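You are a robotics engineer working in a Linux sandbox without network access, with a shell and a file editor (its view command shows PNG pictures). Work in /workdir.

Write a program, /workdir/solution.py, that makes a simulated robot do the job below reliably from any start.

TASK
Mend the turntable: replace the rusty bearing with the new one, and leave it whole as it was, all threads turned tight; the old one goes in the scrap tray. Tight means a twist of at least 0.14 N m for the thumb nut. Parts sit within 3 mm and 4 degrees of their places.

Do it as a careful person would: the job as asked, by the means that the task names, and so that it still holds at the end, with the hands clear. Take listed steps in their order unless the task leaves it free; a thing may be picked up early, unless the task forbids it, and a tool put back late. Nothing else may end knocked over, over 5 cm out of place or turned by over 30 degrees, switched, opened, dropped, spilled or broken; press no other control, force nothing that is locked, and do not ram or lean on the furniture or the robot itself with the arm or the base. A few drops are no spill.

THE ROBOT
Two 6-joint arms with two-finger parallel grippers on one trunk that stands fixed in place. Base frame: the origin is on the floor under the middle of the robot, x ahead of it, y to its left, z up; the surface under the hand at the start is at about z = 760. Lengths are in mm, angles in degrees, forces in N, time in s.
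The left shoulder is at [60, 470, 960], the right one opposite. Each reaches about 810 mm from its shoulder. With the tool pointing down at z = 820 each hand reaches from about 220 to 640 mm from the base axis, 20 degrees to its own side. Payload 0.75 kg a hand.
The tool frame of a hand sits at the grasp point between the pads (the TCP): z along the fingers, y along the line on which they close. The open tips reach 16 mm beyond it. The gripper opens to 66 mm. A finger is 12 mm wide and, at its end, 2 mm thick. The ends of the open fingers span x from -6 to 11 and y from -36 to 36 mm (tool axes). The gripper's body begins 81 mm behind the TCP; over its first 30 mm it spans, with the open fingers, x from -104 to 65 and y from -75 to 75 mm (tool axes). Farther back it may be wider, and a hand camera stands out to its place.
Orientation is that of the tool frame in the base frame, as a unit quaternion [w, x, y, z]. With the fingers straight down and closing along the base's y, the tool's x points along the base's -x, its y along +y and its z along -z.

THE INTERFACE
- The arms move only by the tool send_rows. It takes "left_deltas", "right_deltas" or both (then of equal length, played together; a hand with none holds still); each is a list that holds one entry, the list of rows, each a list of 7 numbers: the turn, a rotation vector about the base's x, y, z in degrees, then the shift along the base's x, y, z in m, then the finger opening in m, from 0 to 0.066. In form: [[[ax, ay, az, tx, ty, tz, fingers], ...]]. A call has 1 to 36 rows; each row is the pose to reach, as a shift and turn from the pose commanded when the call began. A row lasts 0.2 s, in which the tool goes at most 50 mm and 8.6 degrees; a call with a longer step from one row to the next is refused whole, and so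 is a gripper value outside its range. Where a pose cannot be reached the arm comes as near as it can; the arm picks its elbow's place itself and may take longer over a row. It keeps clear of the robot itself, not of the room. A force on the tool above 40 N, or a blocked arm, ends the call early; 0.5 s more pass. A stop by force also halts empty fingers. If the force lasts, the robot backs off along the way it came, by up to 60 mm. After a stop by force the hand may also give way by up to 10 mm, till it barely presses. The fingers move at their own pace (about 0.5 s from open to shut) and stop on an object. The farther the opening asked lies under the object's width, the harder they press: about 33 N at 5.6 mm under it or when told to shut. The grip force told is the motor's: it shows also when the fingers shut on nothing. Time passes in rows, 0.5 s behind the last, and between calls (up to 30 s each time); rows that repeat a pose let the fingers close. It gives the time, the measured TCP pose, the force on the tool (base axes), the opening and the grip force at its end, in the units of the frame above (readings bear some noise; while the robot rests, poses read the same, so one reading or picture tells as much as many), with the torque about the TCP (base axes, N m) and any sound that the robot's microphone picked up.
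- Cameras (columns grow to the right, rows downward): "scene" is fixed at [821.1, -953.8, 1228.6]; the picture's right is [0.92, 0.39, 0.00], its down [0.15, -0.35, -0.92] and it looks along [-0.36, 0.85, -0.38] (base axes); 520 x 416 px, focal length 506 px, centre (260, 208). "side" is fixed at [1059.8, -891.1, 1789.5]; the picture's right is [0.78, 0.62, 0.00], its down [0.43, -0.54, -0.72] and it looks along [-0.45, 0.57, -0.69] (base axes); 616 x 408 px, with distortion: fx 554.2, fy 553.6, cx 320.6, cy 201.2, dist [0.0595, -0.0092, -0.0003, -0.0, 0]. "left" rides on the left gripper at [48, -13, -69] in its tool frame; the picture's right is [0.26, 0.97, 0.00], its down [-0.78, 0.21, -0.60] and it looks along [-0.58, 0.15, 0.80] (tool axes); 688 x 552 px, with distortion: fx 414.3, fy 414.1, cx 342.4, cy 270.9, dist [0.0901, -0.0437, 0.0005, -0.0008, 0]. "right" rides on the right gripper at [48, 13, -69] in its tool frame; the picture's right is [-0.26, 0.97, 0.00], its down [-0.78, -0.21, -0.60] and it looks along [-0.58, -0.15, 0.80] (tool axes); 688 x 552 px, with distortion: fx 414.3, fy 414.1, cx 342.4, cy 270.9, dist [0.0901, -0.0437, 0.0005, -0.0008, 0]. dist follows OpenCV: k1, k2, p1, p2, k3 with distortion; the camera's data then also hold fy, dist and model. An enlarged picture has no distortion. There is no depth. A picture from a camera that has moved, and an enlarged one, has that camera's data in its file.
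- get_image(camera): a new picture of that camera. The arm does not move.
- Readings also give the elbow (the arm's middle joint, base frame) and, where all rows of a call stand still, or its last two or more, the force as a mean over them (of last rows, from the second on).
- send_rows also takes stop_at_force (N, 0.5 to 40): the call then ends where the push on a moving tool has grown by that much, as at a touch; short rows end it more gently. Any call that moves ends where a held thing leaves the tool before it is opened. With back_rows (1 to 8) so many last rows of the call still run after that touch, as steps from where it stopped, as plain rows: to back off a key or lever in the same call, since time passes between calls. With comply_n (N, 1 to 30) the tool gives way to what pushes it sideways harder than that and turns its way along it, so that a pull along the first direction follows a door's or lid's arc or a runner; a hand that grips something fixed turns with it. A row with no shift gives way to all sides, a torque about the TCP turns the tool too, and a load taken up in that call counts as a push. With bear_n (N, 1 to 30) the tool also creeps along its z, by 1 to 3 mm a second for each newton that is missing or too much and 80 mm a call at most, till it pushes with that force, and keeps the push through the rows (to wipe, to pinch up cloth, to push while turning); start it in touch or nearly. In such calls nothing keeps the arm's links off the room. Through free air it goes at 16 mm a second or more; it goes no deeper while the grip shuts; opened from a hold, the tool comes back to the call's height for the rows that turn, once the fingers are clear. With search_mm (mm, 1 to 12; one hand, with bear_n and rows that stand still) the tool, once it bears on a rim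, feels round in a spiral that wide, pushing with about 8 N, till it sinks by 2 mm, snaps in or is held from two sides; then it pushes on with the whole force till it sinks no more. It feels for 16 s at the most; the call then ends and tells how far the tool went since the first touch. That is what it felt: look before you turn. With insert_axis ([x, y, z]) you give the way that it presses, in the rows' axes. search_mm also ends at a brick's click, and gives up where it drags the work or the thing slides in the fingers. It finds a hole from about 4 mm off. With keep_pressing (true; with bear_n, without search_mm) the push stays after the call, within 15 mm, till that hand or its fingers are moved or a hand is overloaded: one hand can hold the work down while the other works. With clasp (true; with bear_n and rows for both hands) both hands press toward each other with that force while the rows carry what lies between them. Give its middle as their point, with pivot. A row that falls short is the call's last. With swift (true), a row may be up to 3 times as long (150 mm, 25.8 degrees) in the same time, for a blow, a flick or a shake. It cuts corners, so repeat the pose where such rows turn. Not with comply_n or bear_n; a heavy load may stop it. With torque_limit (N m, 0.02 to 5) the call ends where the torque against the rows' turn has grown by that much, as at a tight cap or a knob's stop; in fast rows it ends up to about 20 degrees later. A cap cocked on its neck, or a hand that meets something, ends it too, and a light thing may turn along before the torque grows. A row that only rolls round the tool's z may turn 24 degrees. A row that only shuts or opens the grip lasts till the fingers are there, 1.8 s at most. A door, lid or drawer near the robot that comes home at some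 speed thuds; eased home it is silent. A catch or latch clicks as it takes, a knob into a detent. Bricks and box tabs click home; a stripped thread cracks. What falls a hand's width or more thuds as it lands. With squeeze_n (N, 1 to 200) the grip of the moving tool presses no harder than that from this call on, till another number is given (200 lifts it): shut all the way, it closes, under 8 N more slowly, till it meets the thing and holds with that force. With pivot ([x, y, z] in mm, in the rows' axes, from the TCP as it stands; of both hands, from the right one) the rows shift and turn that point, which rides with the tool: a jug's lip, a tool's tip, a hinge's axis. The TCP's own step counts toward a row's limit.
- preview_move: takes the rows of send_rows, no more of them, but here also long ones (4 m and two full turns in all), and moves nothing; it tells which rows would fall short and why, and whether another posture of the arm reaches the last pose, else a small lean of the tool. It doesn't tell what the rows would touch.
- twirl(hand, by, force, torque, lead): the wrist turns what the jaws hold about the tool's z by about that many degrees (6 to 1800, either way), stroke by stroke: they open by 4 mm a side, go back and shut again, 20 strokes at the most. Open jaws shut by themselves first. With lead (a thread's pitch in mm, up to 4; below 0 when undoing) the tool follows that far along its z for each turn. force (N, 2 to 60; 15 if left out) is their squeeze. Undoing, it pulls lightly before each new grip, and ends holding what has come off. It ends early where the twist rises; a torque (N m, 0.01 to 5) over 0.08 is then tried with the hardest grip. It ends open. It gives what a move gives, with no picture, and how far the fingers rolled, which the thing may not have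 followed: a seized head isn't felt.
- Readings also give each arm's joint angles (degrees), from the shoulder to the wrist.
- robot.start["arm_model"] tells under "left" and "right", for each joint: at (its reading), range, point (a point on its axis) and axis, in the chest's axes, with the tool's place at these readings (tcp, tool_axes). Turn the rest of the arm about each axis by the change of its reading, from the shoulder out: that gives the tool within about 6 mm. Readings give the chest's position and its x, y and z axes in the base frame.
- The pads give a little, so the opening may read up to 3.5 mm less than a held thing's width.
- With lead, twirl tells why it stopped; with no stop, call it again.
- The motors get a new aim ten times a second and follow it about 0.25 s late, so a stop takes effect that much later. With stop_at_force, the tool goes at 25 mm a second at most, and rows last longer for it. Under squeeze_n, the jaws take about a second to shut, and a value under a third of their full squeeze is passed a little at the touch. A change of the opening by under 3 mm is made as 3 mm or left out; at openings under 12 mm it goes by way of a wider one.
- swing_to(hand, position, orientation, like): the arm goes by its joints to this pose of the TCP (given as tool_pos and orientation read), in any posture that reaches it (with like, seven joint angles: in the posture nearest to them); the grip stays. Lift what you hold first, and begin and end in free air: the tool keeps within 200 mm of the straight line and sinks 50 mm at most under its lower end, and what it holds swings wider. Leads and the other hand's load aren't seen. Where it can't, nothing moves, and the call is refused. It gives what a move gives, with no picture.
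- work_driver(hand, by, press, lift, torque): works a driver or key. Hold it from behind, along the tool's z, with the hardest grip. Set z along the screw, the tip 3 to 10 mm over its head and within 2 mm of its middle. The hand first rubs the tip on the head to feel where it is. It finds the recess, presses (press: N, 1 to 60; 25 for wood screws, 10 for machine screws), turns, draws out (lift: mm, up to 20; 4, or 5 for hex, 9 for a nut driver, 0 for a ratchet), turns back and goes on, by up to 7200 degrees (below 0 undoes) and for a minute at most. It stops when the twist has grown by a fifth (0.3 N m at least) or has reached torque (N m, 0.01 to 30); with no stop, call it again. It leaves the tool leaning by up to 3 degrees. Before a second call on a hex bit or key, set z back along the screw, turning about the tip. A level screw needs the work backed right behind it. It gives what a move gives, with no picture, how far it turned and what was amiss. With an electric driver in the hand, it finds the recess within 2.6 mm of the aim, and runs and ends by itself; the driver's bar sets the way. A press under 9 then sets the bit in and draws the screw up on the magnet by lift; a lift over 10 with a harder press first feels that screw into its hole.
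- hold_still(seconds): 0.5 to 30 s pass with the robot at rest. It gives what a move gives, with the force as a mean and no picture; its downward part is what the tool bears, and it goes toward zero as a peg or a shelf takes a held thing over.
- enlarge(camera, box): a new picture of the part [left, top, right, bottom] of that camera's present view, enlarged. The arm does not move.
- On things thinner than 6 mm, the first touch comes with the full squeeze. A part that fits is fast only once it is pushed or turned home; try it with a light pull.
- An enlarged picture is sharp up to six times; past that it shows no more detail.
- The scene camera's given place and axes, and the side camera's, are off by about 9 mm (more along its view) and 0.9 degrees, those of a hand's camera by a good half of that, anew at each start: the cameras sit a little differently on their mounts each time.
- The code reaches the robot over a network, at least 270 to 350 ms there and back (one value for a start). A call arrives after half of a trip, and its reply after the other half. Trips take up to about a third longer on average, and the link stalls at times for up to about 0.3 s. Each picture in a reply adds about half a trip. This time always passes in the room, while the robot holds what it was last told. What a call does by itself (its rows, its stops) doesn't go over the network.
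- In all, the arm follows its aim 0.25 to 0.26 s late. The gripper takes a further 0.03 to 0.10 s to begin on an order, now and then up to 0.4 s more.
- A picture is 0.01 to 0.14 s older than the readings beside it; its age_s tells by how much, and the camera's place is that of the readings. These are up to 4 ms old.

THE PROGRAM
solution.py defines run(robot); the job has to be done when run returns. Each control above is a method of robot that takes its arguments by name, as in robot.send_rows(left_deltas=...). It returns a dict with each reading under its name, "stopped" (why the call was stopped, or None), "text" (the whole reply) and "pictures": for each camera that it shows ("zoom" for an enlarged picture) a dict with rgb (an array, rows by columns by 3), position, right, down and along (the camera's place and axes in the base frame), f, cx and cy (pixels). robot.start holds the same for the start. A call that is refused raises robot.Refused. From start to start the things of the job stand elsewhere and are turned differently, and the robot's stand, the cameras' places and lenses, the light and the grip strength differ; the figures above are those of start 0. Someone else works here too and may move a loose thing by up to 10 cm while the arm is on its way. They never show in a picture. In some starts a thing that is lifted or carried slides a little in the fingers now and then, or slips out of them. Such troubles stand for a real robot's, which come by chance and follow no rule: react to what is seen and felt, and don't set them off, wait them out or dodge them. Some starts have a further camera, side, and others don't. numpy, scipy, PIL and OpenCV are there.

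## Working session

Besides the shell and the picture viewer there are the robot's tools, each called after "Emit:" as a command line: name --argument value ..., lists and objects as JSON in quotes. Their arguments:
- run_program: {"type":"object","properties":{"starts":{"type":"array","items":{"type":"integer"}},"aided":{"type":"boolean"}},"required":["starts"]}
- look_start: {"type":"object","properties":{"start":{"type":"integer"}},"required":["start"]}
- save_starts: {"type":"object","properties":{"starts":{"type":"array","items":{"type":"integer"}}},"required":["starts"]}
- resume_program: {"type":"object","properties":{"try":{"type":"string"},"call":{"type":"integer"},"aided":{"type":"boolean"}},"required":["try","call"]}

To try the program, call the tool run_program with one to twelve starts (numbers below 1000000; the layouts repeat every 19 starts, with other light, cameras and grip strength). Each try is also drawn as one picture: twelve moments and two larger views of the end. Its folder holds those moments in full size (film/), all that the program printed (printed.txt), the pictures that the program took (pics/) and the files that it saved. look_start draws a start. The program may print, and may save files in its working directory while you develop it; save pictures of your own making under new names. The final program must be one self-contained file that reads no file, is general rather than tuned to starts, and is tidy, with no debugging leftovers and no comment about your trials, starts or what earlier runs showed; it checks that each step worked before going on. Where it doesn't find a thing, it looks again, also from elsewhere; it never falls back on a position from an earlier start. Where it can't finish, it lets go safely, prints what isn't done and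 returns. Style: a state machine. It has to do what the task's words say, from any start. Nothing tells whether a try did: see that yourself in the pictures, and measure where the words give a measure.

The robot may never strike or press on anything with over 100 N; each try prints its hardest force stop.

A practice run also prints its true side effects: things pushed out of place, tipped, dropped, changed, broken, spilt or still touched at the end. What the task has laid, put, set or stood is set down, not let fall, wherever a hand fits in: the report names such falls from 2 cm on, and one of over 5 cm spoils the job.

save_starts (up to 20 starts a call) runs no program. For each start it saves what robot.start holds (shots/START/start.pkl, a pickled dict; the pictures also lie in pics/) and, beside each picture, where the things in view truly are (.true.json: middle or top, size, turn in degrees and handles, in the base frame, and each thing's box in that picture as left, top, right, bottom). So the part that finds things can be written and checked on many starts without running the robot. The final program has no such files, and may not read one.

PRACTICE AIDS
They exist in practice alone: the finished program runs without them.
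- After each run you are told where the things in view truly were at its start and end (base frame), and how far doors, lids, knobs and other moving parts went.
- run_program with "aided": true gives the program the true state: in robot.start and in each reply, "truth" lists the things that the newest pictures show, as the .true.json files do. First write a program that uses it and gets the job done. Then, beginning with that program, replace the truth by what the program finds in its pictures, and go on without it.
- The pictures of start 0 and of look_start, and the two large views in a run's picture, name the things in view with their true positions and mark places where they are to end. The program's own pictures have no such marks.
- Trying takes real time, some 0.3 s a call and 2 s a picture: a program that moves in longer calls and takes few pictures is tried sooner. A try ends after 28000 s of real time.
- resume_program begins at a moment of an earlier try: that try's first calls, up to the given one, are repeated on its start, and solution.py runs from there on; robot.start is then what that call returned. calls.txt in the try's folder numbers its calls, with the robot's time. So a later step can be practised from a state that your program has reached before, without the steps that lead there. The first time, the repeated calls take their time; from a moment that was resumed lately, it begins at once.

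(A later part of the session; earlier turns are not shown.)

```bash
cd /workdir && ls && wc -l src/*.py && cat src/a_geom.py src/b_view.py
```

```text
an1.py
an2.py
an3.py
an4.py
an5.py
ba.py
dev.py
devrun.py
e1.py
e10.py
e11.py
e12.py
e2.py
e3.py
e4.py
e5.py
e6.py
e7.py
e8.py
e9.py
eh.py
kin.py
lib0.py
mk.sh
mont.py
pics
runs
shots
solution.py
src
start0
tmp
  107 src/a_geom.py
  130 src/b_view.py
  274 src/c_arm.py
   87 src/d_parts.py
  598 total
from collections import namedtuple

import cv2
import numpy as np
from scipy.spatial.transform import Rotation

UP = np.array([0.0, 0.0, 1.0])


class Trouble(Exception):
    """A step did not work out."""


# ---------------------------------------------------------------- geometry

def turn(vector):
    """Rotation matrix of a rotation vector in degrees."""
    return cv2.Rodrigues(np.radians(np.asarray(vector, float)))[0]


def turn_vector(matrix):
    return Rotation.from_matrix(matrix).as_rotvec(degrees=True)


def unit(vector):
    return vector / np.linalg.norm(vector, axis=-1, keepdims=True)


def heading(degrees):
    return np.array([np.cos(np.radians(degrees)), np.sin(np.radians(degrees)), 0.0])


def bearing_of(vector):
    return np.degrees(np.arctan2(vector[1], vector[0]))


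def angle_between(a, b):
    return np.degrees(np.arccos(np.clip(unit(a) @ unit(b), -1, 1)))


def turn_onto(a, b):
    """The smallest rotation that takes direction a to direction b."""
    axis = np.cross(a, b)
    return turn(axis / max(np.linalg.norm(axis), 1e-12) * angle_between(a, b))


def at_height(point, z):
    return np.array([point[0], point[1], z], float)


def gap(a, b):
    """Horizontal distance of two points."""
    return float(np.hypot(a[0] - b[0], a[1] - b[1]))


def pointing_down(yaw, lean=0.0):
    """Tool axes with the fingers down and the camera looking towards yaw; lean tips the fingers that way."""
    return turn([0, 0, yaw]) @ turn([0, -lean, 0]) @ np.diag([-1.0, 1.0, -1.0])


def lattice(*ranges):
    return np.stack(np.meshgrid(*ranges), -1).reshape(-1, len(ranges))


def line(a, b, count):
    """An outline (points, tangents) along a straight edge, without its very ends."""
    a, b = np.asarray(a, float), np.asarray(b, float)
    return a + np.linspace(0.1, 0.9, count)[:, None] * (b - a), np.tile(unit(b - a), (count, 1))


def arc(radius, z, count, middle=0.0, half=180.0):
    angles = np.radians(middle + half * ((2 * np.arange(count) + 1) / count - 1))
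    x, y = np.cos(angles), np.sin(angles)
    return np.stack([radius * x, radius * y, np.full(count, z)], 1), np.stack([-y, x, 0 * x], 1)


def join(outlines):
    return tuple(map(np.concatenate, zip(*outlines)))


class Pose:
    """A rigid frame: origin p and axes R (columns)."""

    def __init__(self, p, R=np.eye(3)):
        self.p, self.R = np.array(p, float), np.array(R, float)

    def __mul__(self, other):
        return Pose(self.to_outer(other.p), self.R @ other.R)

    def inverse(self):
        return Pose(-self.p @ self.R, self.R.T)

    def to_outer(self, points):
        return points @ self.R.T + self.p

    def to_inner(self, points):
        return (points - self.p) @ self.R

    def shifted(self, offset):
        return Pose(self.p + offset, self.R)

    def towards(self, other, share):
        return Pose(self.p + share * (other.p - self.p), turn(share * turn_vector(other.R @ self.R.T)) @ self.R)

    @property
    def axis(self):
        return self.R[:, 2]


# ---------------------------------------------------------------- pictures

class View:
    """One picture with its lens. Points are given in the camera's own frame."""

    def __init__(self, picture):
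        self.rgb = np.asarray(picture["rgb"], np.float32)
        self.height, self.width = self.rgb.shape[:2]
        self.focal = np.array([picture["f"], picture.get("fy", picture["f"])], float)
        self.centre = np.array([picture["cx"], picture["cy"]], float) - 0.5
        self.dist = np.array(picture.get("dist", np.zeros(5)), float)
        axes = np.array([picture["right"], picture["down"], picture["along"]], float).T
        self.stated = self.pose = Pose(picture["position"], Rotation.from_matrix(axes).as_matrix())
        self.tone = cv2.GaussianBlur(100 * np.log(self.rgb + 25), (0, 0), 0.8)
        self.hidden = np.zeros((self.height, self.width), np.uint8)
        self.fields = {}

    def pixels(self, points):
        xy = np.clip(points[..., :2] / np.maximum(points[..., 2:], 1.0), -3, 3)
        k1, k2, p1, p2, k3 = self.dist
        x, y = xy[..., 0], xy[..., 1]
        r2 = np.minimum(x * x + y * y, 1.5)
        gain = 1 + r2 * (k1 + r2 * (k2 + r2 * k3))
        bent = np.stack([x * gain + 2 * p1 * x * y + p2 * (r2 + 2 * x * x),
                         y * gain + p1 * (r2 + 2 * y * y) + 2 * p2 * x * y], -1)
        return bent * self.focal + self.centre

    def project(self, points):
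        """Pixels of points in the base frame."""
        return self.pixels(self.pose.to_inner(np.asarray(points, float)))

    def on_level(self, pixel, z):
        """The point at height z that is seen at a pixel."""
        lens = np.array([[self.focal[0], 0, self.centre[0]], [0, self.focal[1], self.centre[1]], [0, 0, 1]])
        xy = cv2.undistortPoints(np.array(pixel, float).reshape(1, 1, 2), lens, self.dist).ravel()
        ray = self.pose.R @ np.append(xy, 1)
        return self.pose.p + ray * (z - self.pose.p[2]) / min(ray[2], -1e-3)

    @staticmethod
    def sample(image, pixels, mode=cv2.INTER_LINEAR, outside=0):
        flat = np.asarray(pixels, np.float32).reshape(-1, 2)
        grid = np.pad(flat, ((0, -len(flat) % 1024), (0, 0))).reshape(-1, 1024, 2)
        found = cv2.remap(image, grid, None, mode, borderValue=outside)
        return found.reshape(-1, *image.shape[2:])[:len(flat)].reshape(pixels.shape[:-1] + image.shape[2:])

    def shows(self, pixels, margin=4):
        inside = np.all((pixels > margin) & (pixels < np.array([self.width, self.height]) - 1 - margin), -1)
        return inside & (self.sample(self.hidden, pixels, cv2.INTER_NEAREST) == 0)

    def hide(self, points, margin=4):
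        """Leaves the hull of some points out of all searches."""
        points = points[points[:, 2] > 3]
        if len(points) > 2:
            hull = cv2.convexHull(np.round(self.pixels(points)).astype(np.int32))
            cv2.fillConvexPoly(self.hidden, hull, 1)
            cv2.polylines(self.hidden, [hull], True, 1, 2 * margin)
            self.fields = {}

    def edge_field(self, blur):
        """The direction of edges as a doubled angle, of length 1 on a clear edge."""
        if blur not in self.fields:
            dx = cv2.Sobel(self.tone, cv2.CV_32F, 1, 0, scale=1 / 8)
            dy = cv2.Sobel(self.tone, cv2.CV_32F, 0, 1, scale=1 / 8)
            xx, yy, xy = (dx * dx).sum(2), (dy * dy).sum(2), (dx * dy).sum(2)
            field = np.dstack([xx - yy, 2 * xy]) / (xx + yy + 16)[..., None] * (self.hidden == 0)[..., None]
            self.fields[blur] = cv2.GaussianBlur(field, (0, 0), blur)
        return self.fields[blur]

    def outline(self, points, tangents):
        pixels = self.pixels(points)
        along = self.pixels(points + 0.1 * tangents) - pixels + 1e-9
        return pixels, unit(np.stack([-along[..., 1], along[..., 0]], -1))

    def agreement(self, points, tangents, blur):
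        """How well the picture's edges run along each of many candidate outlines."""
        pixels, normal = self.outline(points, tangents)
        field = self.sample(self.edge_field(blur), pixels)
        nx, ny = normal[..., 0], normal[..., 1]
        return (field[..., 0] * (nx * nx - ny * ny) + field[..., 1] * 2 * nx * ny).mean(-1)

    def edges_near(self, pixels, normal, reach):
        """Offsets along each normal of the three strongest edges, and their strengths."""
        steps = np.arange(-reach - 1.5, reach + 1.51, 0.5)
        line = pixels[:, None] + steps[:, None] * normal[:, None]
        side = np.stack([normal[:, 1], -normal[:, 0]], -1)[:, None]
        profile = sum(self.sample(self.tone, line + k * side) for k in (-3, -1.5, 0, 1.5, 3)) / 5
        level = np.exp(profile / 100)
        slope = np.linalg.norm(level[:, 4:] - level[:, :-4], axis=2) / 2
        left, mid, right = slope[:, :-2], slope[:, 1:-1], slope[:, 2:]
        offset = steps[3:-3] + 0.25 * (left - right) / np.minimum(left - 2 * mid + right, -1e-6)
        strength = 100 * mid / level[:, 3:-3].mean(2)
        strength *= (mid > left) & (mid >= right) & self.shows(line[:, 3:-3])
        best = np.argsort(-strength, 1)[:, :3]
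        return np.take_along_axis(offset, best, 1), np.take_along_axis(strength, best, 1)


Fit = namedtuple("Fit", "x support visible")


def fit_outlines(sights, guess, spread, reaches, prior=None):
    """Fits x so that in each (view, shape) the outline shape(x) -> (points, tangents) lies on edges.

    x is held to the prior within its spread. support is the share of the visible outline that found an edge.
    """
    x = np.array(guess, float)
    prior = x.copy() if prior is None else prior
    stiffness = np.diag(1 / np.square(np.asarray(spread, float)))
    for reach in reaches:
        parts = []
        for view, shape in sights:
            pixels, normal = view.outline(*shape(x))
            slopes = np.stack([((view.pixels(shape(x + step)[0]) - pixels) * normal).sum(1) / 0.01
                               for step in 0.01 * np.eye(len(x))], 1)
            parts.append((slopes, view.shows(pixels), *view.edges_near(pixels, normal, reach)))
        slopes, visible, offset, strength = map(np.concatenate, zip(*parts))
        trust = strength ** 2 / (strength ** 2 + 16) * (strength > 1.5) * visible[:, None]
        trust *= np.sqrt(strength / (strength[:, :1] + 1e-6))
        change = np.zeros(len(x))
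        for scale in np.geomspace(0.6 * reach, max(0.6, 0.2 * reach), 6):
            miss = offset - (slopes @ change)[:, None]
            weight = trust / (1 + (miss / scale) ** 2) ** 2
            pick = np.arange(len(miss)), weight.argmax(1)
            miss, weight = miss[pick], weight[pick]
            change += np.linalg.solve(slopes.T @ (weight[:, None] * slopes) + stiffness,
                                      slopes.T @ (weight * miss) + stiffness @ (prior - x - change))
        x += change
    on_edge = (np.abs(miss) < 1.2) & (trust[pick] > 0.15)
    return Fit(x, on_edge.sum() / max(visible.sum(), 1), visible.mean())
```

```bash
cd /workdir && cat src/c_arm.py
```

```text
# ---------------------------------------------------------------- arms

JOINTS = [0, 1, 3, 4, 5, 6]     # the third reading is no joint
TIP = 16.0                      # the fingertips' reach beyond the TCP
WIDE = 66.0
STIFFNESS = np.array([3.0, 4.0, 2.5, 2.0, 0.8, 0.25])     # of the joints, N m a degree


def finger_outline(opening):
    """The straight edges of both fingers that the hand's camera sees, in tool axes."""
    front, back = np.array([7.95, opening / 2 - 0.1, TIP]), np.array([-2.15, opening / 2 - 0.1, TIP])
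    outer = front + [0, 1.6, 0]
    edges = [(outer, outer + [5.75, 13.4, -30], 20), (front, back, 10), (back, back + [-10.55, 2.9, -30], 20)]
    return join([line(a * [1, k, 1], b * [1, k, 1], n) for k in (-1, 1) for a, b, n in edges])


def finger_hulls(opening):
    blade = np.array([[8, 0, TIP], [-2.2, 0, TIP], [8, 1.6, TIP], [18, 24, -36], [18, 5, -36],
                      [-23, 6, -44], [-23, 27, -44]])
    root = np.array([[18, 5, -34], [26, 5, -40], [28, 5, -50], [26, 28, -40], [28, 30, -50], [18, 26, -34],
                     [-23, 6, -44], [-23, 30, -50], [-28, 7, -62], [15, 7, -62]])
    return [(part + [0, opening / 2, 0]) * [1, k, 1] for k in (-1, 1) for part in (blade, root)]


class Arm:
    """One arm. Poses are true ones: the motors' readings, mended by what the hand's camera has shown.

    A joint only moves once its aim lies beyond its friction, so each aim is sent ahead by that much.
    """

    def __init__(self, robot, side):
        self.robot, self.side = robot, side
        start, model = robot.start, robot.start["arm_model"][side]
        chest = np.array(start["chest position"])
        self.zero = np.array(model["at"])[JOINTS]
        self.limits = np.array(model["range"])[JOINTS]
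        self.axes = unit(np.array(model["axis"])[JOINTS])
        self.points = np.array(model["point"])[JOINTS] + chest
        self.home = Pose(np.array(model["tcp"]) + chest, Rotation.from_matrix(np.array(model["tool_axes"]).T).as_matrix())
        self.shoulder = self.points[1]
        self.outward = np.sign(self.shoulder[1])
        camera = View(start["pictures"][side]).stated
        self.mount = self.stated_mount = Pose([48, -13 * self.outward, -69], self.home.R.T @ camera.R)
        self.camera_bias = camera.p - (self.home * self.mount).p
        self.offsets = np.zeros(6)
        self.doubt = np.diag(np.square([0.5, 1.0, 1.5, 2.5, 2.5, 3.5]))
        self.q = self.zero.copy()
        self.read(start)
        self.aim, self.aim_known = self.q.copy(), False
        self.sag = np.array([0.0, -1.3, -0.45, 0.0, 0.05, 0.0])
        self.friction = np.array([0.16, 1.25, 0.4, 0.17, 0.24, 0.24])
        self.load, self.load_centre = 0.0, np.zeros(3)
        self.grip = WIDE

    # -- kinematics

    def chain(self, q):
        """The tool's pose at these joint angles, and its change (mm, degrees) per degree of each."""
        link, axes, points = Pose(np.zeros(3)), [], []
        for axis, point, angle in zip(self.axes, self.points, q - self.zero):
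            axes.append(link.R @ axis)
            points.append(link.to_outer(point))
            rotation = turn(axis * angle)
            link = link * Pose(point - rotation @ point, rotation)
        tool = link * self.home
        return tool, np.vstack([np.radians(np.cross(axes, tool.p - points)).T, np.transpose(axes)])

    def solve(self, pose, near):
        """Joint angles of a pose in the posture of near, or None."""
        q = np.array(near, float)
        for _ in range(60):
            tool, jacobian = self.chain(q)
            miss = np.append(pose.p - tool.p, turn_vector(pose.R @ tool.R.T))
            if np.abs(miss).max() < 1e-3:
                return q
            step = np.linalg.solve(jacobian.T @ jacobian + 1e-5 * np.eye(6), jacobian.T @ miss)
            q += step * min(1.0, 15 / np.abs(step).max())
            q[2] = max(q[2], 4.0)
        return None

    @property
    def pose(self):
        return self.chain(self.q + self.offsets)[0]

    # -- readings

    def read(self, reply):
        key = self.side + "_"
        q = np.array(reply[key + "joint angles"])[JOINTS]
        tool, jacobian = self.chain(q)
        rows = np.vstack([jacobian[:3] / 0.2, np.eye(6) / 0.04])
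        misses = np.append((np.array(reply[key + "tool_pos"]) - tool.p) / 0.2, np.zeros(6))
        self.q = q + np.linalg.lstsq(rows, misses, rcond=None)[0]
        self.opening = reply[key + "grip_width"]
        self.grip_force = reply[key + "gripper_force"]
        self.moment = np.array(reply[key + "moment"])
        self.reply = reply

    def look(self):
        view = View(self.robot.get_image(camera=self.side)["pictures"][self.side])
        stated_tool = view.stated.shifted(-self.camera_bias) * self.stated_mount.inverse()
        q = self.solve(stated_tool, self.q)
        if q is not None:
            self.q = q
        view.pose = self.pose * self.mount
        view.opening = self.opening
        return view

    def look_past_fingers(self):
        view = self.look()
        for hull in finger_hulls(self.opening):
            view.hide(self.mount.to_inner(hull))
        return view

    # -- calibration

    def fit_mount(self, views):
        """Finds the camera's true place on the hand from the fingers' outlines."""
        shifts = lattice(np.arange(-15, 15.1, 1.5), np.arange(-15, 15.1, 1.5), np.arange(-15, 15.1, 1.5))
        score = 0
        for view in views:
            points, tangents = finger_outline(view.opening)
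            seen = self.stated_mount.to_inner(points[None, ::2] - shifts[:, None])
            score = score + view.agreement(seen, tangents[::2] @ self.stated_mount.R, 4)

        def mount(x):
            return Pose(self.stated_mount.p + x[:3], turn(x[3:]) @ self.stated_mount.R)

        def shape(view):
            points, tangents = finger_outline(view.opening)
            return lambda x: (mount(x).to_inner(points), tangents @ mount(x).R)

        found = fit_outlines([(view, shape(view)) for view in views], np.append(shifts[score.argmax()], np.zeros(3)),
                             [30, 30, 30, 1, 1, 1], (12, 8, 5, 3, 2, 2))
        if found.support > 0.7:
            self.mount = mount(found.x)
        return found.support > 0.7

    def calibrate(self, view, seen, level, place=None, blur=(0.3, 0.15)):
        """Mends the joints' offsets so that a disc that was seen lies flat at its level (and place).

        Returns the disc's pose under the new offsets.
        """
        in_camera = view.pose.inverse() * seen
        known = slice(0 if place is not None else 2, 5)
        wanted = np.array([*(seen.p if place is None else place)[:2], level, 0, 0])

        def miss(offsets):
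            disc = self.chain(self.q + offsets)[0] * self.mount * in_camera
            return (np.append(disc.p, np.degrees(disc.axis[:2])) - wanted)[known]

        self.doubt += np.eye(6) * 0.12 ** 2
        noise = np.diag(np.square([blur[0]] * 3 + [blur[1]] * 2))[known, known]
        slopes = np.stack([(miss(self.offsets + step) - miss(self.offsets)) / 0.01 for step in 0.01 * np.eye(6)], 1)
        gain = self.doubt @ slopes.T @ np.linalg.inv(slopes @ self.doubt @ slopes.T + noise)
        before = self.offsets
        for _ in range(3):
            self.offsets = before - gain @ (miss(self.offsets) - slopes @ (self.offsets - before))
        self.doubt -= gain @ slopes @ self.doubt
        view.pose = self.pose * self.mount
        return view.pose * in_camera

    # -- motion

    def joints_for(self, pose, near):
        """The motors' readings at a true pose."""
        q = self.solve(pose, near + self.offsets)
        if q is None or np.any(q - self.offsets < self.limits[:, 0]) or np.any(q - self.offsets > self.limits[:, 1]):
            raise Trouble("the %s arm can't reach %s" % (self.side, np.round(pose.p)))
        return q - self.offsets

    def neutral(self, q):
        """The aim under which no joint pushes either way at q."""
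        tool, jacobian = self.chain(q)
        weight = -self.load * UP / 1000
        torques = np.degrees(jacobian[:3].T @ weight) + jacobian[3:].T @ np.cross(tool.R @ self.load_centre, weight)
        return q + self.sag - torques / STIFFNESS

    def ahead(self, goal, q, aim):
        """The aim that drags the joints from q to the goal, and the way in which each of them goes."""
        way = np.sign(goal - q) * (np.abs(goal - q) > 0.04)
        neutral = self.neutral(goal)
        return np.where(way == 0, np.clip(aim, neutral - self.friction, neutral + self.friction),
                        neutral + way * self.friction), way

    def send(self, aims, grips=None, **options):
        """Plays rows of joint aims and openings. Returns why the robot stopped them, or None."""
        if not self.aim_known:
            self.swing(self.neutral(self.q))
        grips = [self.grip] * len(aims) if grips is None else grips
        for first in range(0, len(aims), 36):
            origin, rows = self.chain(self.aim)[0], []
            for aim, self.grip in zip(aims[first:first + 36], grips[first:]):
                pose = self.chain(aim)[0]
                rows.append([*turn_vector(pose.R @ origin.R.T).tolist(), *((pose.p - origin.p) / 1000).tolist(),
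                             self.grip / 1000])
            self.read(self.robot.send_rows(**{self.side + "_deltas": [rows]}, **options))
            self.aim, self.aim_known = aim, not self.reply["stopped"]
            if self.reply["stopped"]:
                self.aim = self.neutral(self.q)
                return self.reply["stopped"]
        return None

    def swing(self, aim):
        """Sets the aim outright: finer than rows, but not in a straight line. For short ways."""
        pose = self.chain(aim)[0]
        x, y, z, w = Rotation.from_matrix(pose.R).as_quat().tolist()
        self.read(self.robot.swing_to(hand=self.side, position=pose.p.tolist(), orientation=[w, x, y, z],
                                      like=np.insert(aim, 2, 0).tolist()))
        self.aim, self.aim_known = aim, not self.reply["stopped"]
        return self.reply["stopped"]

    def follow(self, poses, **options):
        """Goes through true poses, one a row. Returns why it was stopped, or None."""
        q, aims = self.q, [self.aim if self.aim_known else self.neutral(self.q)]
        for pose in poses:
            goal = self.joints_for(pose, q)
            aim, way = self.ahead(goal, q, aims[-1])
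            slack = aim - aims[-1] - (goal - q)
            if len(aims) == 1 and np.abs(slack).max() > 0.7:
                aims.append(aims[0] + 0.8 * slack)
            a, b = self.chain(aims[-1])[0], self.chain(aim)[0]
            count = int(max(np.linalg.norm(b.p - a.p) / 46, np.linalg.norm(turn_vector(b.R @ a.R.T)) / 8)) + 1
            aims += list(np.linspace(aims[-1], aim, count + 1)[1:])
            q = np.where(way == 0, q, goal)
        return self.send(aims[1:], **options)

    def move(self, pose, step=30.0, **options):
        """Goes straight to a pose, step mm a row."""
        origin = self.pose
        count = int(max(np.linalg.norm(pose.p - origin.p) / step,
                        np.linalg.norm(turn_vector(pose.R @ origin.R.T)) / min(7.5, step / 2))) + 1
        return self.follow([origin.towards(pose, (k + 1) / count) for k in range(count)], **options)

    def hop(self, pose, learn=True):
        """Makes a short, fine move. In free air it learns how far the joints sag and drag."""
        before = self.q
        aim, way = self.ahead(self.joints_for(pose, self.q), self.q, self.aim)
        stopped = self.swing(aim)
        if learn and not stopped:
            lead = aim - self.neutral(self.q)
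            surprise = lead - way * self.friction
            dragged = (way != 0) & ((way * (self.q - before) > 0.08) | (way * surprise > 0))
            surprise = np.where(dragged, surprise, lead - np.clip(lead, -self.friction, self.friction))
            self.sag += 0.3 * surprise
            self.friction[1] = np.clip(self.friction[1] + 0.2 * way[1] * surprise[1] * dragged[1], 0.3, 2.5)
        return stopped

    def settle(self, pose, within=0.6, tries=8):
        """Trims in free air till the fingertips are within so many mm of a nearby pose."""
        for _ in range(tries):
            now = self.pose
            miss = (now.p + TIP * now.axis - pose.p - TIP * pose.axis) * [1, 1, 0.45]
            if np.linalg.norm(miss) < within and angle_between(now.axis, pose.axis) < within:
                return True
            if self.hop(pose):
                raise Trouble("the %s arm ran into something" % self.side)
        return False

    def relax(self):
        """Takes the push off all joints."""
        self.swing(self.neutral(self.q))

    def set_grip(self, opening, rows=2, **options):
        return self.send([self.aim] * rows, [float(np.clip(opening, 0, WIDE))] * rows, **options)

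    def roll(self, to, grip, rise=0.0, step=23.0, **options):
        """Sets the fingers, then rolls the wrist to a joint angle while the tool rises by so many mm."""
        goal = self.aim + np.linalg.solve(self.chain(self.aim)[1], np.append(rise * UP, np.zeros(3)))
        goal[5] = to
        aims = list(np.linspace(self.aim, goal, int(abs(to - self.aim[5]) / step) + 2))[grip == self.grip:]
        return self.send(aims, [grip] * len(aims), **options)
```

```bash
cd /workdir && cat src/d_parts.py dev.py devrun.py eh.py mk.sh mont.py
```

```text
# ---------------------------------------------------------------- the round parts

class Part:
    """A round part. Its frame lies in the middle of its top, with z along its axis.

    rims are circles (radius, z) that show all round, skirts are circles that show on the camera's side only,
    and shafts are cylinders (radius, z, z) that show as two lines.
    """

    def __init__(self, name, radius, height, rims, skirts=(), shafts=()):
        self.name, self.radius, self.height = name, radius, height
        self.rims, self.skirts, self.shafts = rims, skirts, shafts

    def outline(self, eye):
        """The edges that show from eye, in the part's frame."""
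        side, distance = bearing_of(eye), max(np.hypot(eye[0], eye[1]), 1e-6)

        def half_seen(radius):
            return np.degrees(np.arccos(min(radius / distance, 1.0)))

        edges = [arc(radius, z, int(16 + 1.4 * radius)) for radius, z in self.rims]
        edges += [arc(radius, z, int((16 + 1.4 * radius) * half_seen(radius) / 180), side, half_seen(radius))
                  for radius, z in self.skirts if half_seen(radius) > 30]
        for radius, low, high in self.shafts:
            for sign in (-1, 1):
                foot = radius * heading(side + sign * half_seen(radius))
                edges.append(line(foot + low * UP, foot + high * UP, int(3 + (high - low) / 3)))
        return join(edges)


Sighting = namedtuple("Sighting", "pose support visible")


def refine(view, part, guess, shift=(20, 20, 20), tilt=5.0, reaches=(8, 5, 3, 2), prior=None):
    """Fits a part's pose to the edges near a guess; shift and tilt say how far it may leave the prior."""
    prior = prior or guess
    points, tangents = part.outline(guess.to_inner(view.pose.p))

    def pose(x):
        return Pose(guess.p + x[:3], guess.R @ turn([x[3], x[4], 0]))

    def shape(x):
        placed = view.pose.inverse() * pose(x)
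        return placed.to_outer(points), tangents @ placed.R.T

    lean = turn_vector(turn_onto(UP, guess.R.T @ prior.axis))
    found = fit_outlines([(view, shape)], np.zeros(5), [*shift, tilt, tilt], reaches, np.append(prior.p - guess.p, lean[:2]))
    return Sighting(pose(found.x), found.support, found.visible)


def candidates(view, part, guess, across, rise=0.0, count=4):
    """The places within across mm of a guess (and rise mm above or below) where a part's outline fits best."""
    pixel = np.linalg.norm(guess.p - view.pose.p) / view.focal[0]
    step = max(3.5 * pixel, across / 45)
    steps = np.arange(-(across // step), across // step + 1) * step
    heights = np.linspace(-rise, rise, 1 + 2 * int(np.ceil(rise * part.radius / (3.5 * view.focal[0] * pixel ** 2))))
    ray = (guess.p - view.pose.p) / min(guess.p[2] - view.pose.p[2], -30)
    grid = lattice(steps, steps, heights)
    shifts = grid * [1, 1, 0] + grid[:, 2:] * ray
    points, tangents = part.outline(guess.to_inner(view.pose.p))
    every = len(points) // 50 + 1
    points, tangents = view.pose.to_inner(guess.to_outer(points[::every])), tangents[::every] @ guess.R.T @ view.pose.R
    blur = float(np.clip(np.round(0.6 * step / pixel), 2, 6))
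    score = np.concatenate([view.agreement(points + block[:, None] @ view.pose.R, tangents, blur)
                            for block in np.array_split(shifts, len(shifts) // 4000 + 1)])
    found = []
    for _ in range(count):
        best = score.argmax()
        found.append(guess.shifted(shifts[best]))
        score[np.linalg.norm(grid[:, :2] - grid[best, :2], axis=1) < 2.2 * step] = -np.inf
    return found


def search(view, part, guess, across, rise=0.0, tilt=1.0):
    """The best fit of a part around a guess."""
    found = [refine(view, part, start, (50, 50, max(rise, 0.3)), tilt, (10, 6, 4, 2, 2), at_level(start, guess.p[2]))
             for start in candidates(view, part, guess, across, rise)]
    return max(found, key=lambda sighting: sighting.support * sighting.visible ** 0.5)


def at_level(pose, z):
    return Pose(at_height(pose.p, z), pose.R)


BAT = Part("wooden bat", 78, 22, rims=[(77.9, -1.0), (21.75, -1.3)], skirts=[(77.9, -21.5)])
import glob,pickle,json,os
for f in sorted(glob.glob('/workdir/src/[a-f]_*.py')): exec(compile(open(f).read(),f,'exec'))
np.set_printoptions(suppress=True,precision=2,linewidth=200)
def picture(f):
    p=json.load(open(f[:-4]+'.json'));p['rgb']=cv2.imread(f)[...,::-1].copy();return p
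def pics(run): return sorted(glob.glob(run+'/pics/*.png'),key=lambda f:int(os.path.basename(f).split('_')[0]))
def loadrun(run):
    L=pickle.load(open(run+'/log.pkl','rb'));P=[e for e in L if e['kind']=='pic'];F=[f for f in pics(run) if '/000_' not in f]
    for e,f in zip(P,F): e['file']=f;e['view']=View(picture(f))
    return L,P
def draw(view,ptsets,out=None,gamma=0.8,scale=1):
    im=(255*(view.rgb[...,::-1]/255)**gamma).astype(np.uint8).copy();im[view.hidden>0]//=2
    im=cv2.resize(im,None,fx=scale,fy=scale,interpolation=cv2.INTER_CUBIC)
    for k,P in enumerate(ptsets):
        for u in (view.pixels(P)+0.5)*scale-0.5: cv2.circle(im,(int(u[0]*16),int(u[1]*16)),14,[(0,255,0),(255,0,255),(255,255,0)][k%3],-1,cv2.LINE_AA,4)
    if out: cv2.imwrite(out,im)
    return im
def tile(ims,cols,out,w=None):
    if w: ims=[cv2.resize(i,(w,int(i.shape[0]*w/i.shape[1])),interpolation=cv2.INTER_AREA) for i in ims]
    H=max(i.shape[0] for i in ims);W=max(i.shape[1] for i in ims);M=np.zeros((H*((len(ims)+cols-1)//cols),W*cols,3),np.uint8)
    for k,i in enumerate(ims): M[k//cols*H:k//cols*H+i.shape[0],k%cols*W:k%cols*W+i.shape[1]]=i
    cv2.imwrite(out,M)


# ---- development harness
import pickle, traceback, time, base64, zlib
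np.set_printoptions(suppress=True, precision=2, linewidth=200)
LOG = []; SNAPS = {}; STATE = {}; SNAPSHOT = None
def truth(r, name):
    for t in r.get('truth') or []:
        if t['name'] == name: return t
def tpos(r, name):
    t = truth(r, name); return np.array([*t['centre'][:2], t['foot_top_z'][1]])
def err(arm, pose):
    n = arm.pose; return np.r_[n.p - pose.p, turn_vector(n.R @ pose.R.T)]
def plain(o, memo):
    if isinstance(o, Counted): return ('$robot',)
    if isinstance(o, View): return None
    if isinstance(o, Part): return ('$global', [k for k, v in globals().items() if v is o][0])
    if isinstance(o, dict): return ('$dict', [(plain(k, memo), plain(v, memo)) for k, v in o.items() if k not in ('pictures',)])
    if isinstance(o, tuple) and hasattr(o, '_fields'): return ('$named', type(o).__name__, [plain(v, memo) for v in o])
    if isinstance(o, (list, tuple, set)): return ('$seq', type(o).__name__, [plain(v, memo) for v in o])
    if type(o).__name__ in globals() and hasattr(o, '__dict__'):
        if id(o) in memo: return ('$ref', id(o))
        memo[id(o)] = o
        return ('$obj', type(o).__name__, id(o), plain(o.__dict__, memo))
    if isinstance(o, np.ndarray): return o.copy()
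    return None if callable(o) else o
def revive(o, robot, memo):
    if not isinstance(o, tuple): return o
    r = lambda v: revive(v, robot, memo)
    if o[0] == '$robot': return robot
    if o[0] == '$global': return globals()[o[1]]
    if o[0] == '$dict': return {r(k): r(v) for k, v in o[1]}
    if o[0] == '$named': return globals()[o[1]](*map(r, o[2]))
    if o[0] == '$seq': return dict(list=list, tuple=tuple, set=set)[o[1]](map(r, o[2]))
    if o[0] == '$ref': return memo[o[1]]
    x = memo[o[2]] = object.__new__(globals()[o[1]]); x.__dict__.update(r(o[3])); return x
class Counted:
    def __init__(self, robot): self._r = robot; self.calls = 0; self.start = robot.start; self.Refused = robot.Refused; self.last = robot.start
    def __getattr__(self, name):
        f = getattr(self._r, name)
        def g(**k):
            self.calls += 1; r = f(**k); self.last = r
            if name in ('get_image', 'enlarge'): LOG.append(dict(kind='shot', call=self.calls, k=k, truth=r.get('truth')))
            return r
        return g
def snapshot(robot, tag=''):
    SNAPS[robot.calls] = plain(STATE, {}); print('[call %d] %s' % (robot.calls, tag))
def instrument(robot):
    look, send = Arm.look, Arm.send
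    def look2(self, *a, **k):
        v = look(self, *a, **k)
        LOG.append(dict(kind='pic', call=robot.calls, side=self.side, cam=(v.pose.p, v.pose.R), mount=(self.mount.p, self.mount.R), w=self.opening, q=self.q.copy(), offsets=self.offsets.copy(), n=len(LOG)))
        return v
    def send2(self, aims, grips=None, **o):
        q0 = self.q.copy(); a0 = self.aim.copy(); s = send(self, aims, grips, **o)
        LOG.append(dict(kind='rows', call=robot.calls, side=self.side, q0=q0, a0=a0, aims=np.array(aims), q=self.q.copy(), sag=self.sag.copy(), fr=self.friction.copy(), o=o, pose=(self.pose.p, self.pose.R), r={k: v for k, v in self.reply.items() if k != 'pictures'}))
        if s: print('STOP', s)
        for l in self.reply['text'].splitlines():
            if not l.startswith(('left', 'right', 'chest', 't:', 'stopped')): print('   >>', robot.calls, l)
        return s
    swing = Arm.swing
    def swing2(self, aim):
        q0 = self.q.copy(); a0 = self.aim.copy(); s = swing(self, aim)
        LOG.append(dict(kind='swing', call=robot.calls, side=self.side, q0=q0, a0=a0, aims=np.array([aim]), q=self.q.copy(), sag=self.sag.copy(), fr=self.friction.copy(), load=self.load, pose=(self.pose.p, self.pose.R), r={k: v for k, v in self.reply.items() if k != 'pictures'}))
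        for l in self.reply['text'].splitlines():
            if not l.startswith(('left', 'right', 'chest', 't:')): print('   >>', robot.calls, l)
        return s
    Arm.look, Arm.send, Arm.swing = look2, send2, swing2
    LOG.append(dict(kind='start', r={k: v for k, v in robot.start.items() if k != 'pictures'}))
def run(robot):
    robot = Counted(robot); instrument(robot)
    if SNAPSHOT:
        robot.calls, s = pickle.loads(zlib.decompress(base64.b64decode(SNAPSHOT))); STATE.update(revive(s, robot, {}))
    try: main(robot)
    except Exception: print(traceback.format_exc())
    pickle.dump(LOG, open('log.pkl', 'wb')); pickle.dump(SNAPS, open('snaps.pkl', 'wb'))
def rep(tag,T=None,L=None):
    L=L or STATE['L'];k=L.side+'_'
    print(tag,'t',L.reply.get('t'),'p',L.pose.p,'err',err(L,T) if T else '','w',L.opening,'gf',L.grip_force,'F',L.reply[k+'contact_force'],'M',L.reply[k+'moment'],'J6 %.1f lead %.2f'%(L.q[5],L.aim[5]-L.q[5]))
def tr(robot,*names):
    r=robot.get_image(camera='scene')
    for n in names:
        t=truth(r,n)
        if t: print('   T',n,t['centre'],'tilt',t.get('tilt'),'yaw',t.get('yaw'))
#!/bin/bash
# mk.sh EXP [RUNDIR CALL]
cd /workdir; cat src/[a-z]_*.py devrun.py $1 > solution.py
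if [ -n "$2" ]; then python3 - $2 $3 >> solution.py <<'PY'
import sys,pickle,zlib,base64
s=pickle.load(open(sys.argv[1]+'/snaps.pkl','rb'));n=int(sys.argv[2])
print('\nSNAPSHOT=%r'%base64.b64encode(zlib.compress(pickle.dumps((n,s[n])))).decode())
PY
fi
python3 -c "import ast;ast.parse(open('solution.py').read())"
import sys
from PIL import Image, ImageDraw
import os
def mont(out,files,cols=2,w=None):
    ims=[Image.open(f).convert('RGB') for f in files]
    if w: ims=[i.resize((w,int(i.height*w/i.width)),Image.LANCZOS) for i in ims]
    W=max(i.width for i in ims);H=max(i.height for i in ims)
    rows=(len(ims)+cols-1)//cols
    M=Image.new('RGB',(W*cols,H*rows))
    for k,i in enumerate(ims):
        ImageDraw.Draw(i).text((3,3),os.path.basename(files[k]),fill=(0,255,0))
        M.paste(i,((k%cols)*W,(k//cols)*H))
    M.save(out)
if __name__=='__main__':
    mont(sys.argv[1],sys.argv[4:],int(sys.argv[2]),int(sys.argv[3]) or None)
```

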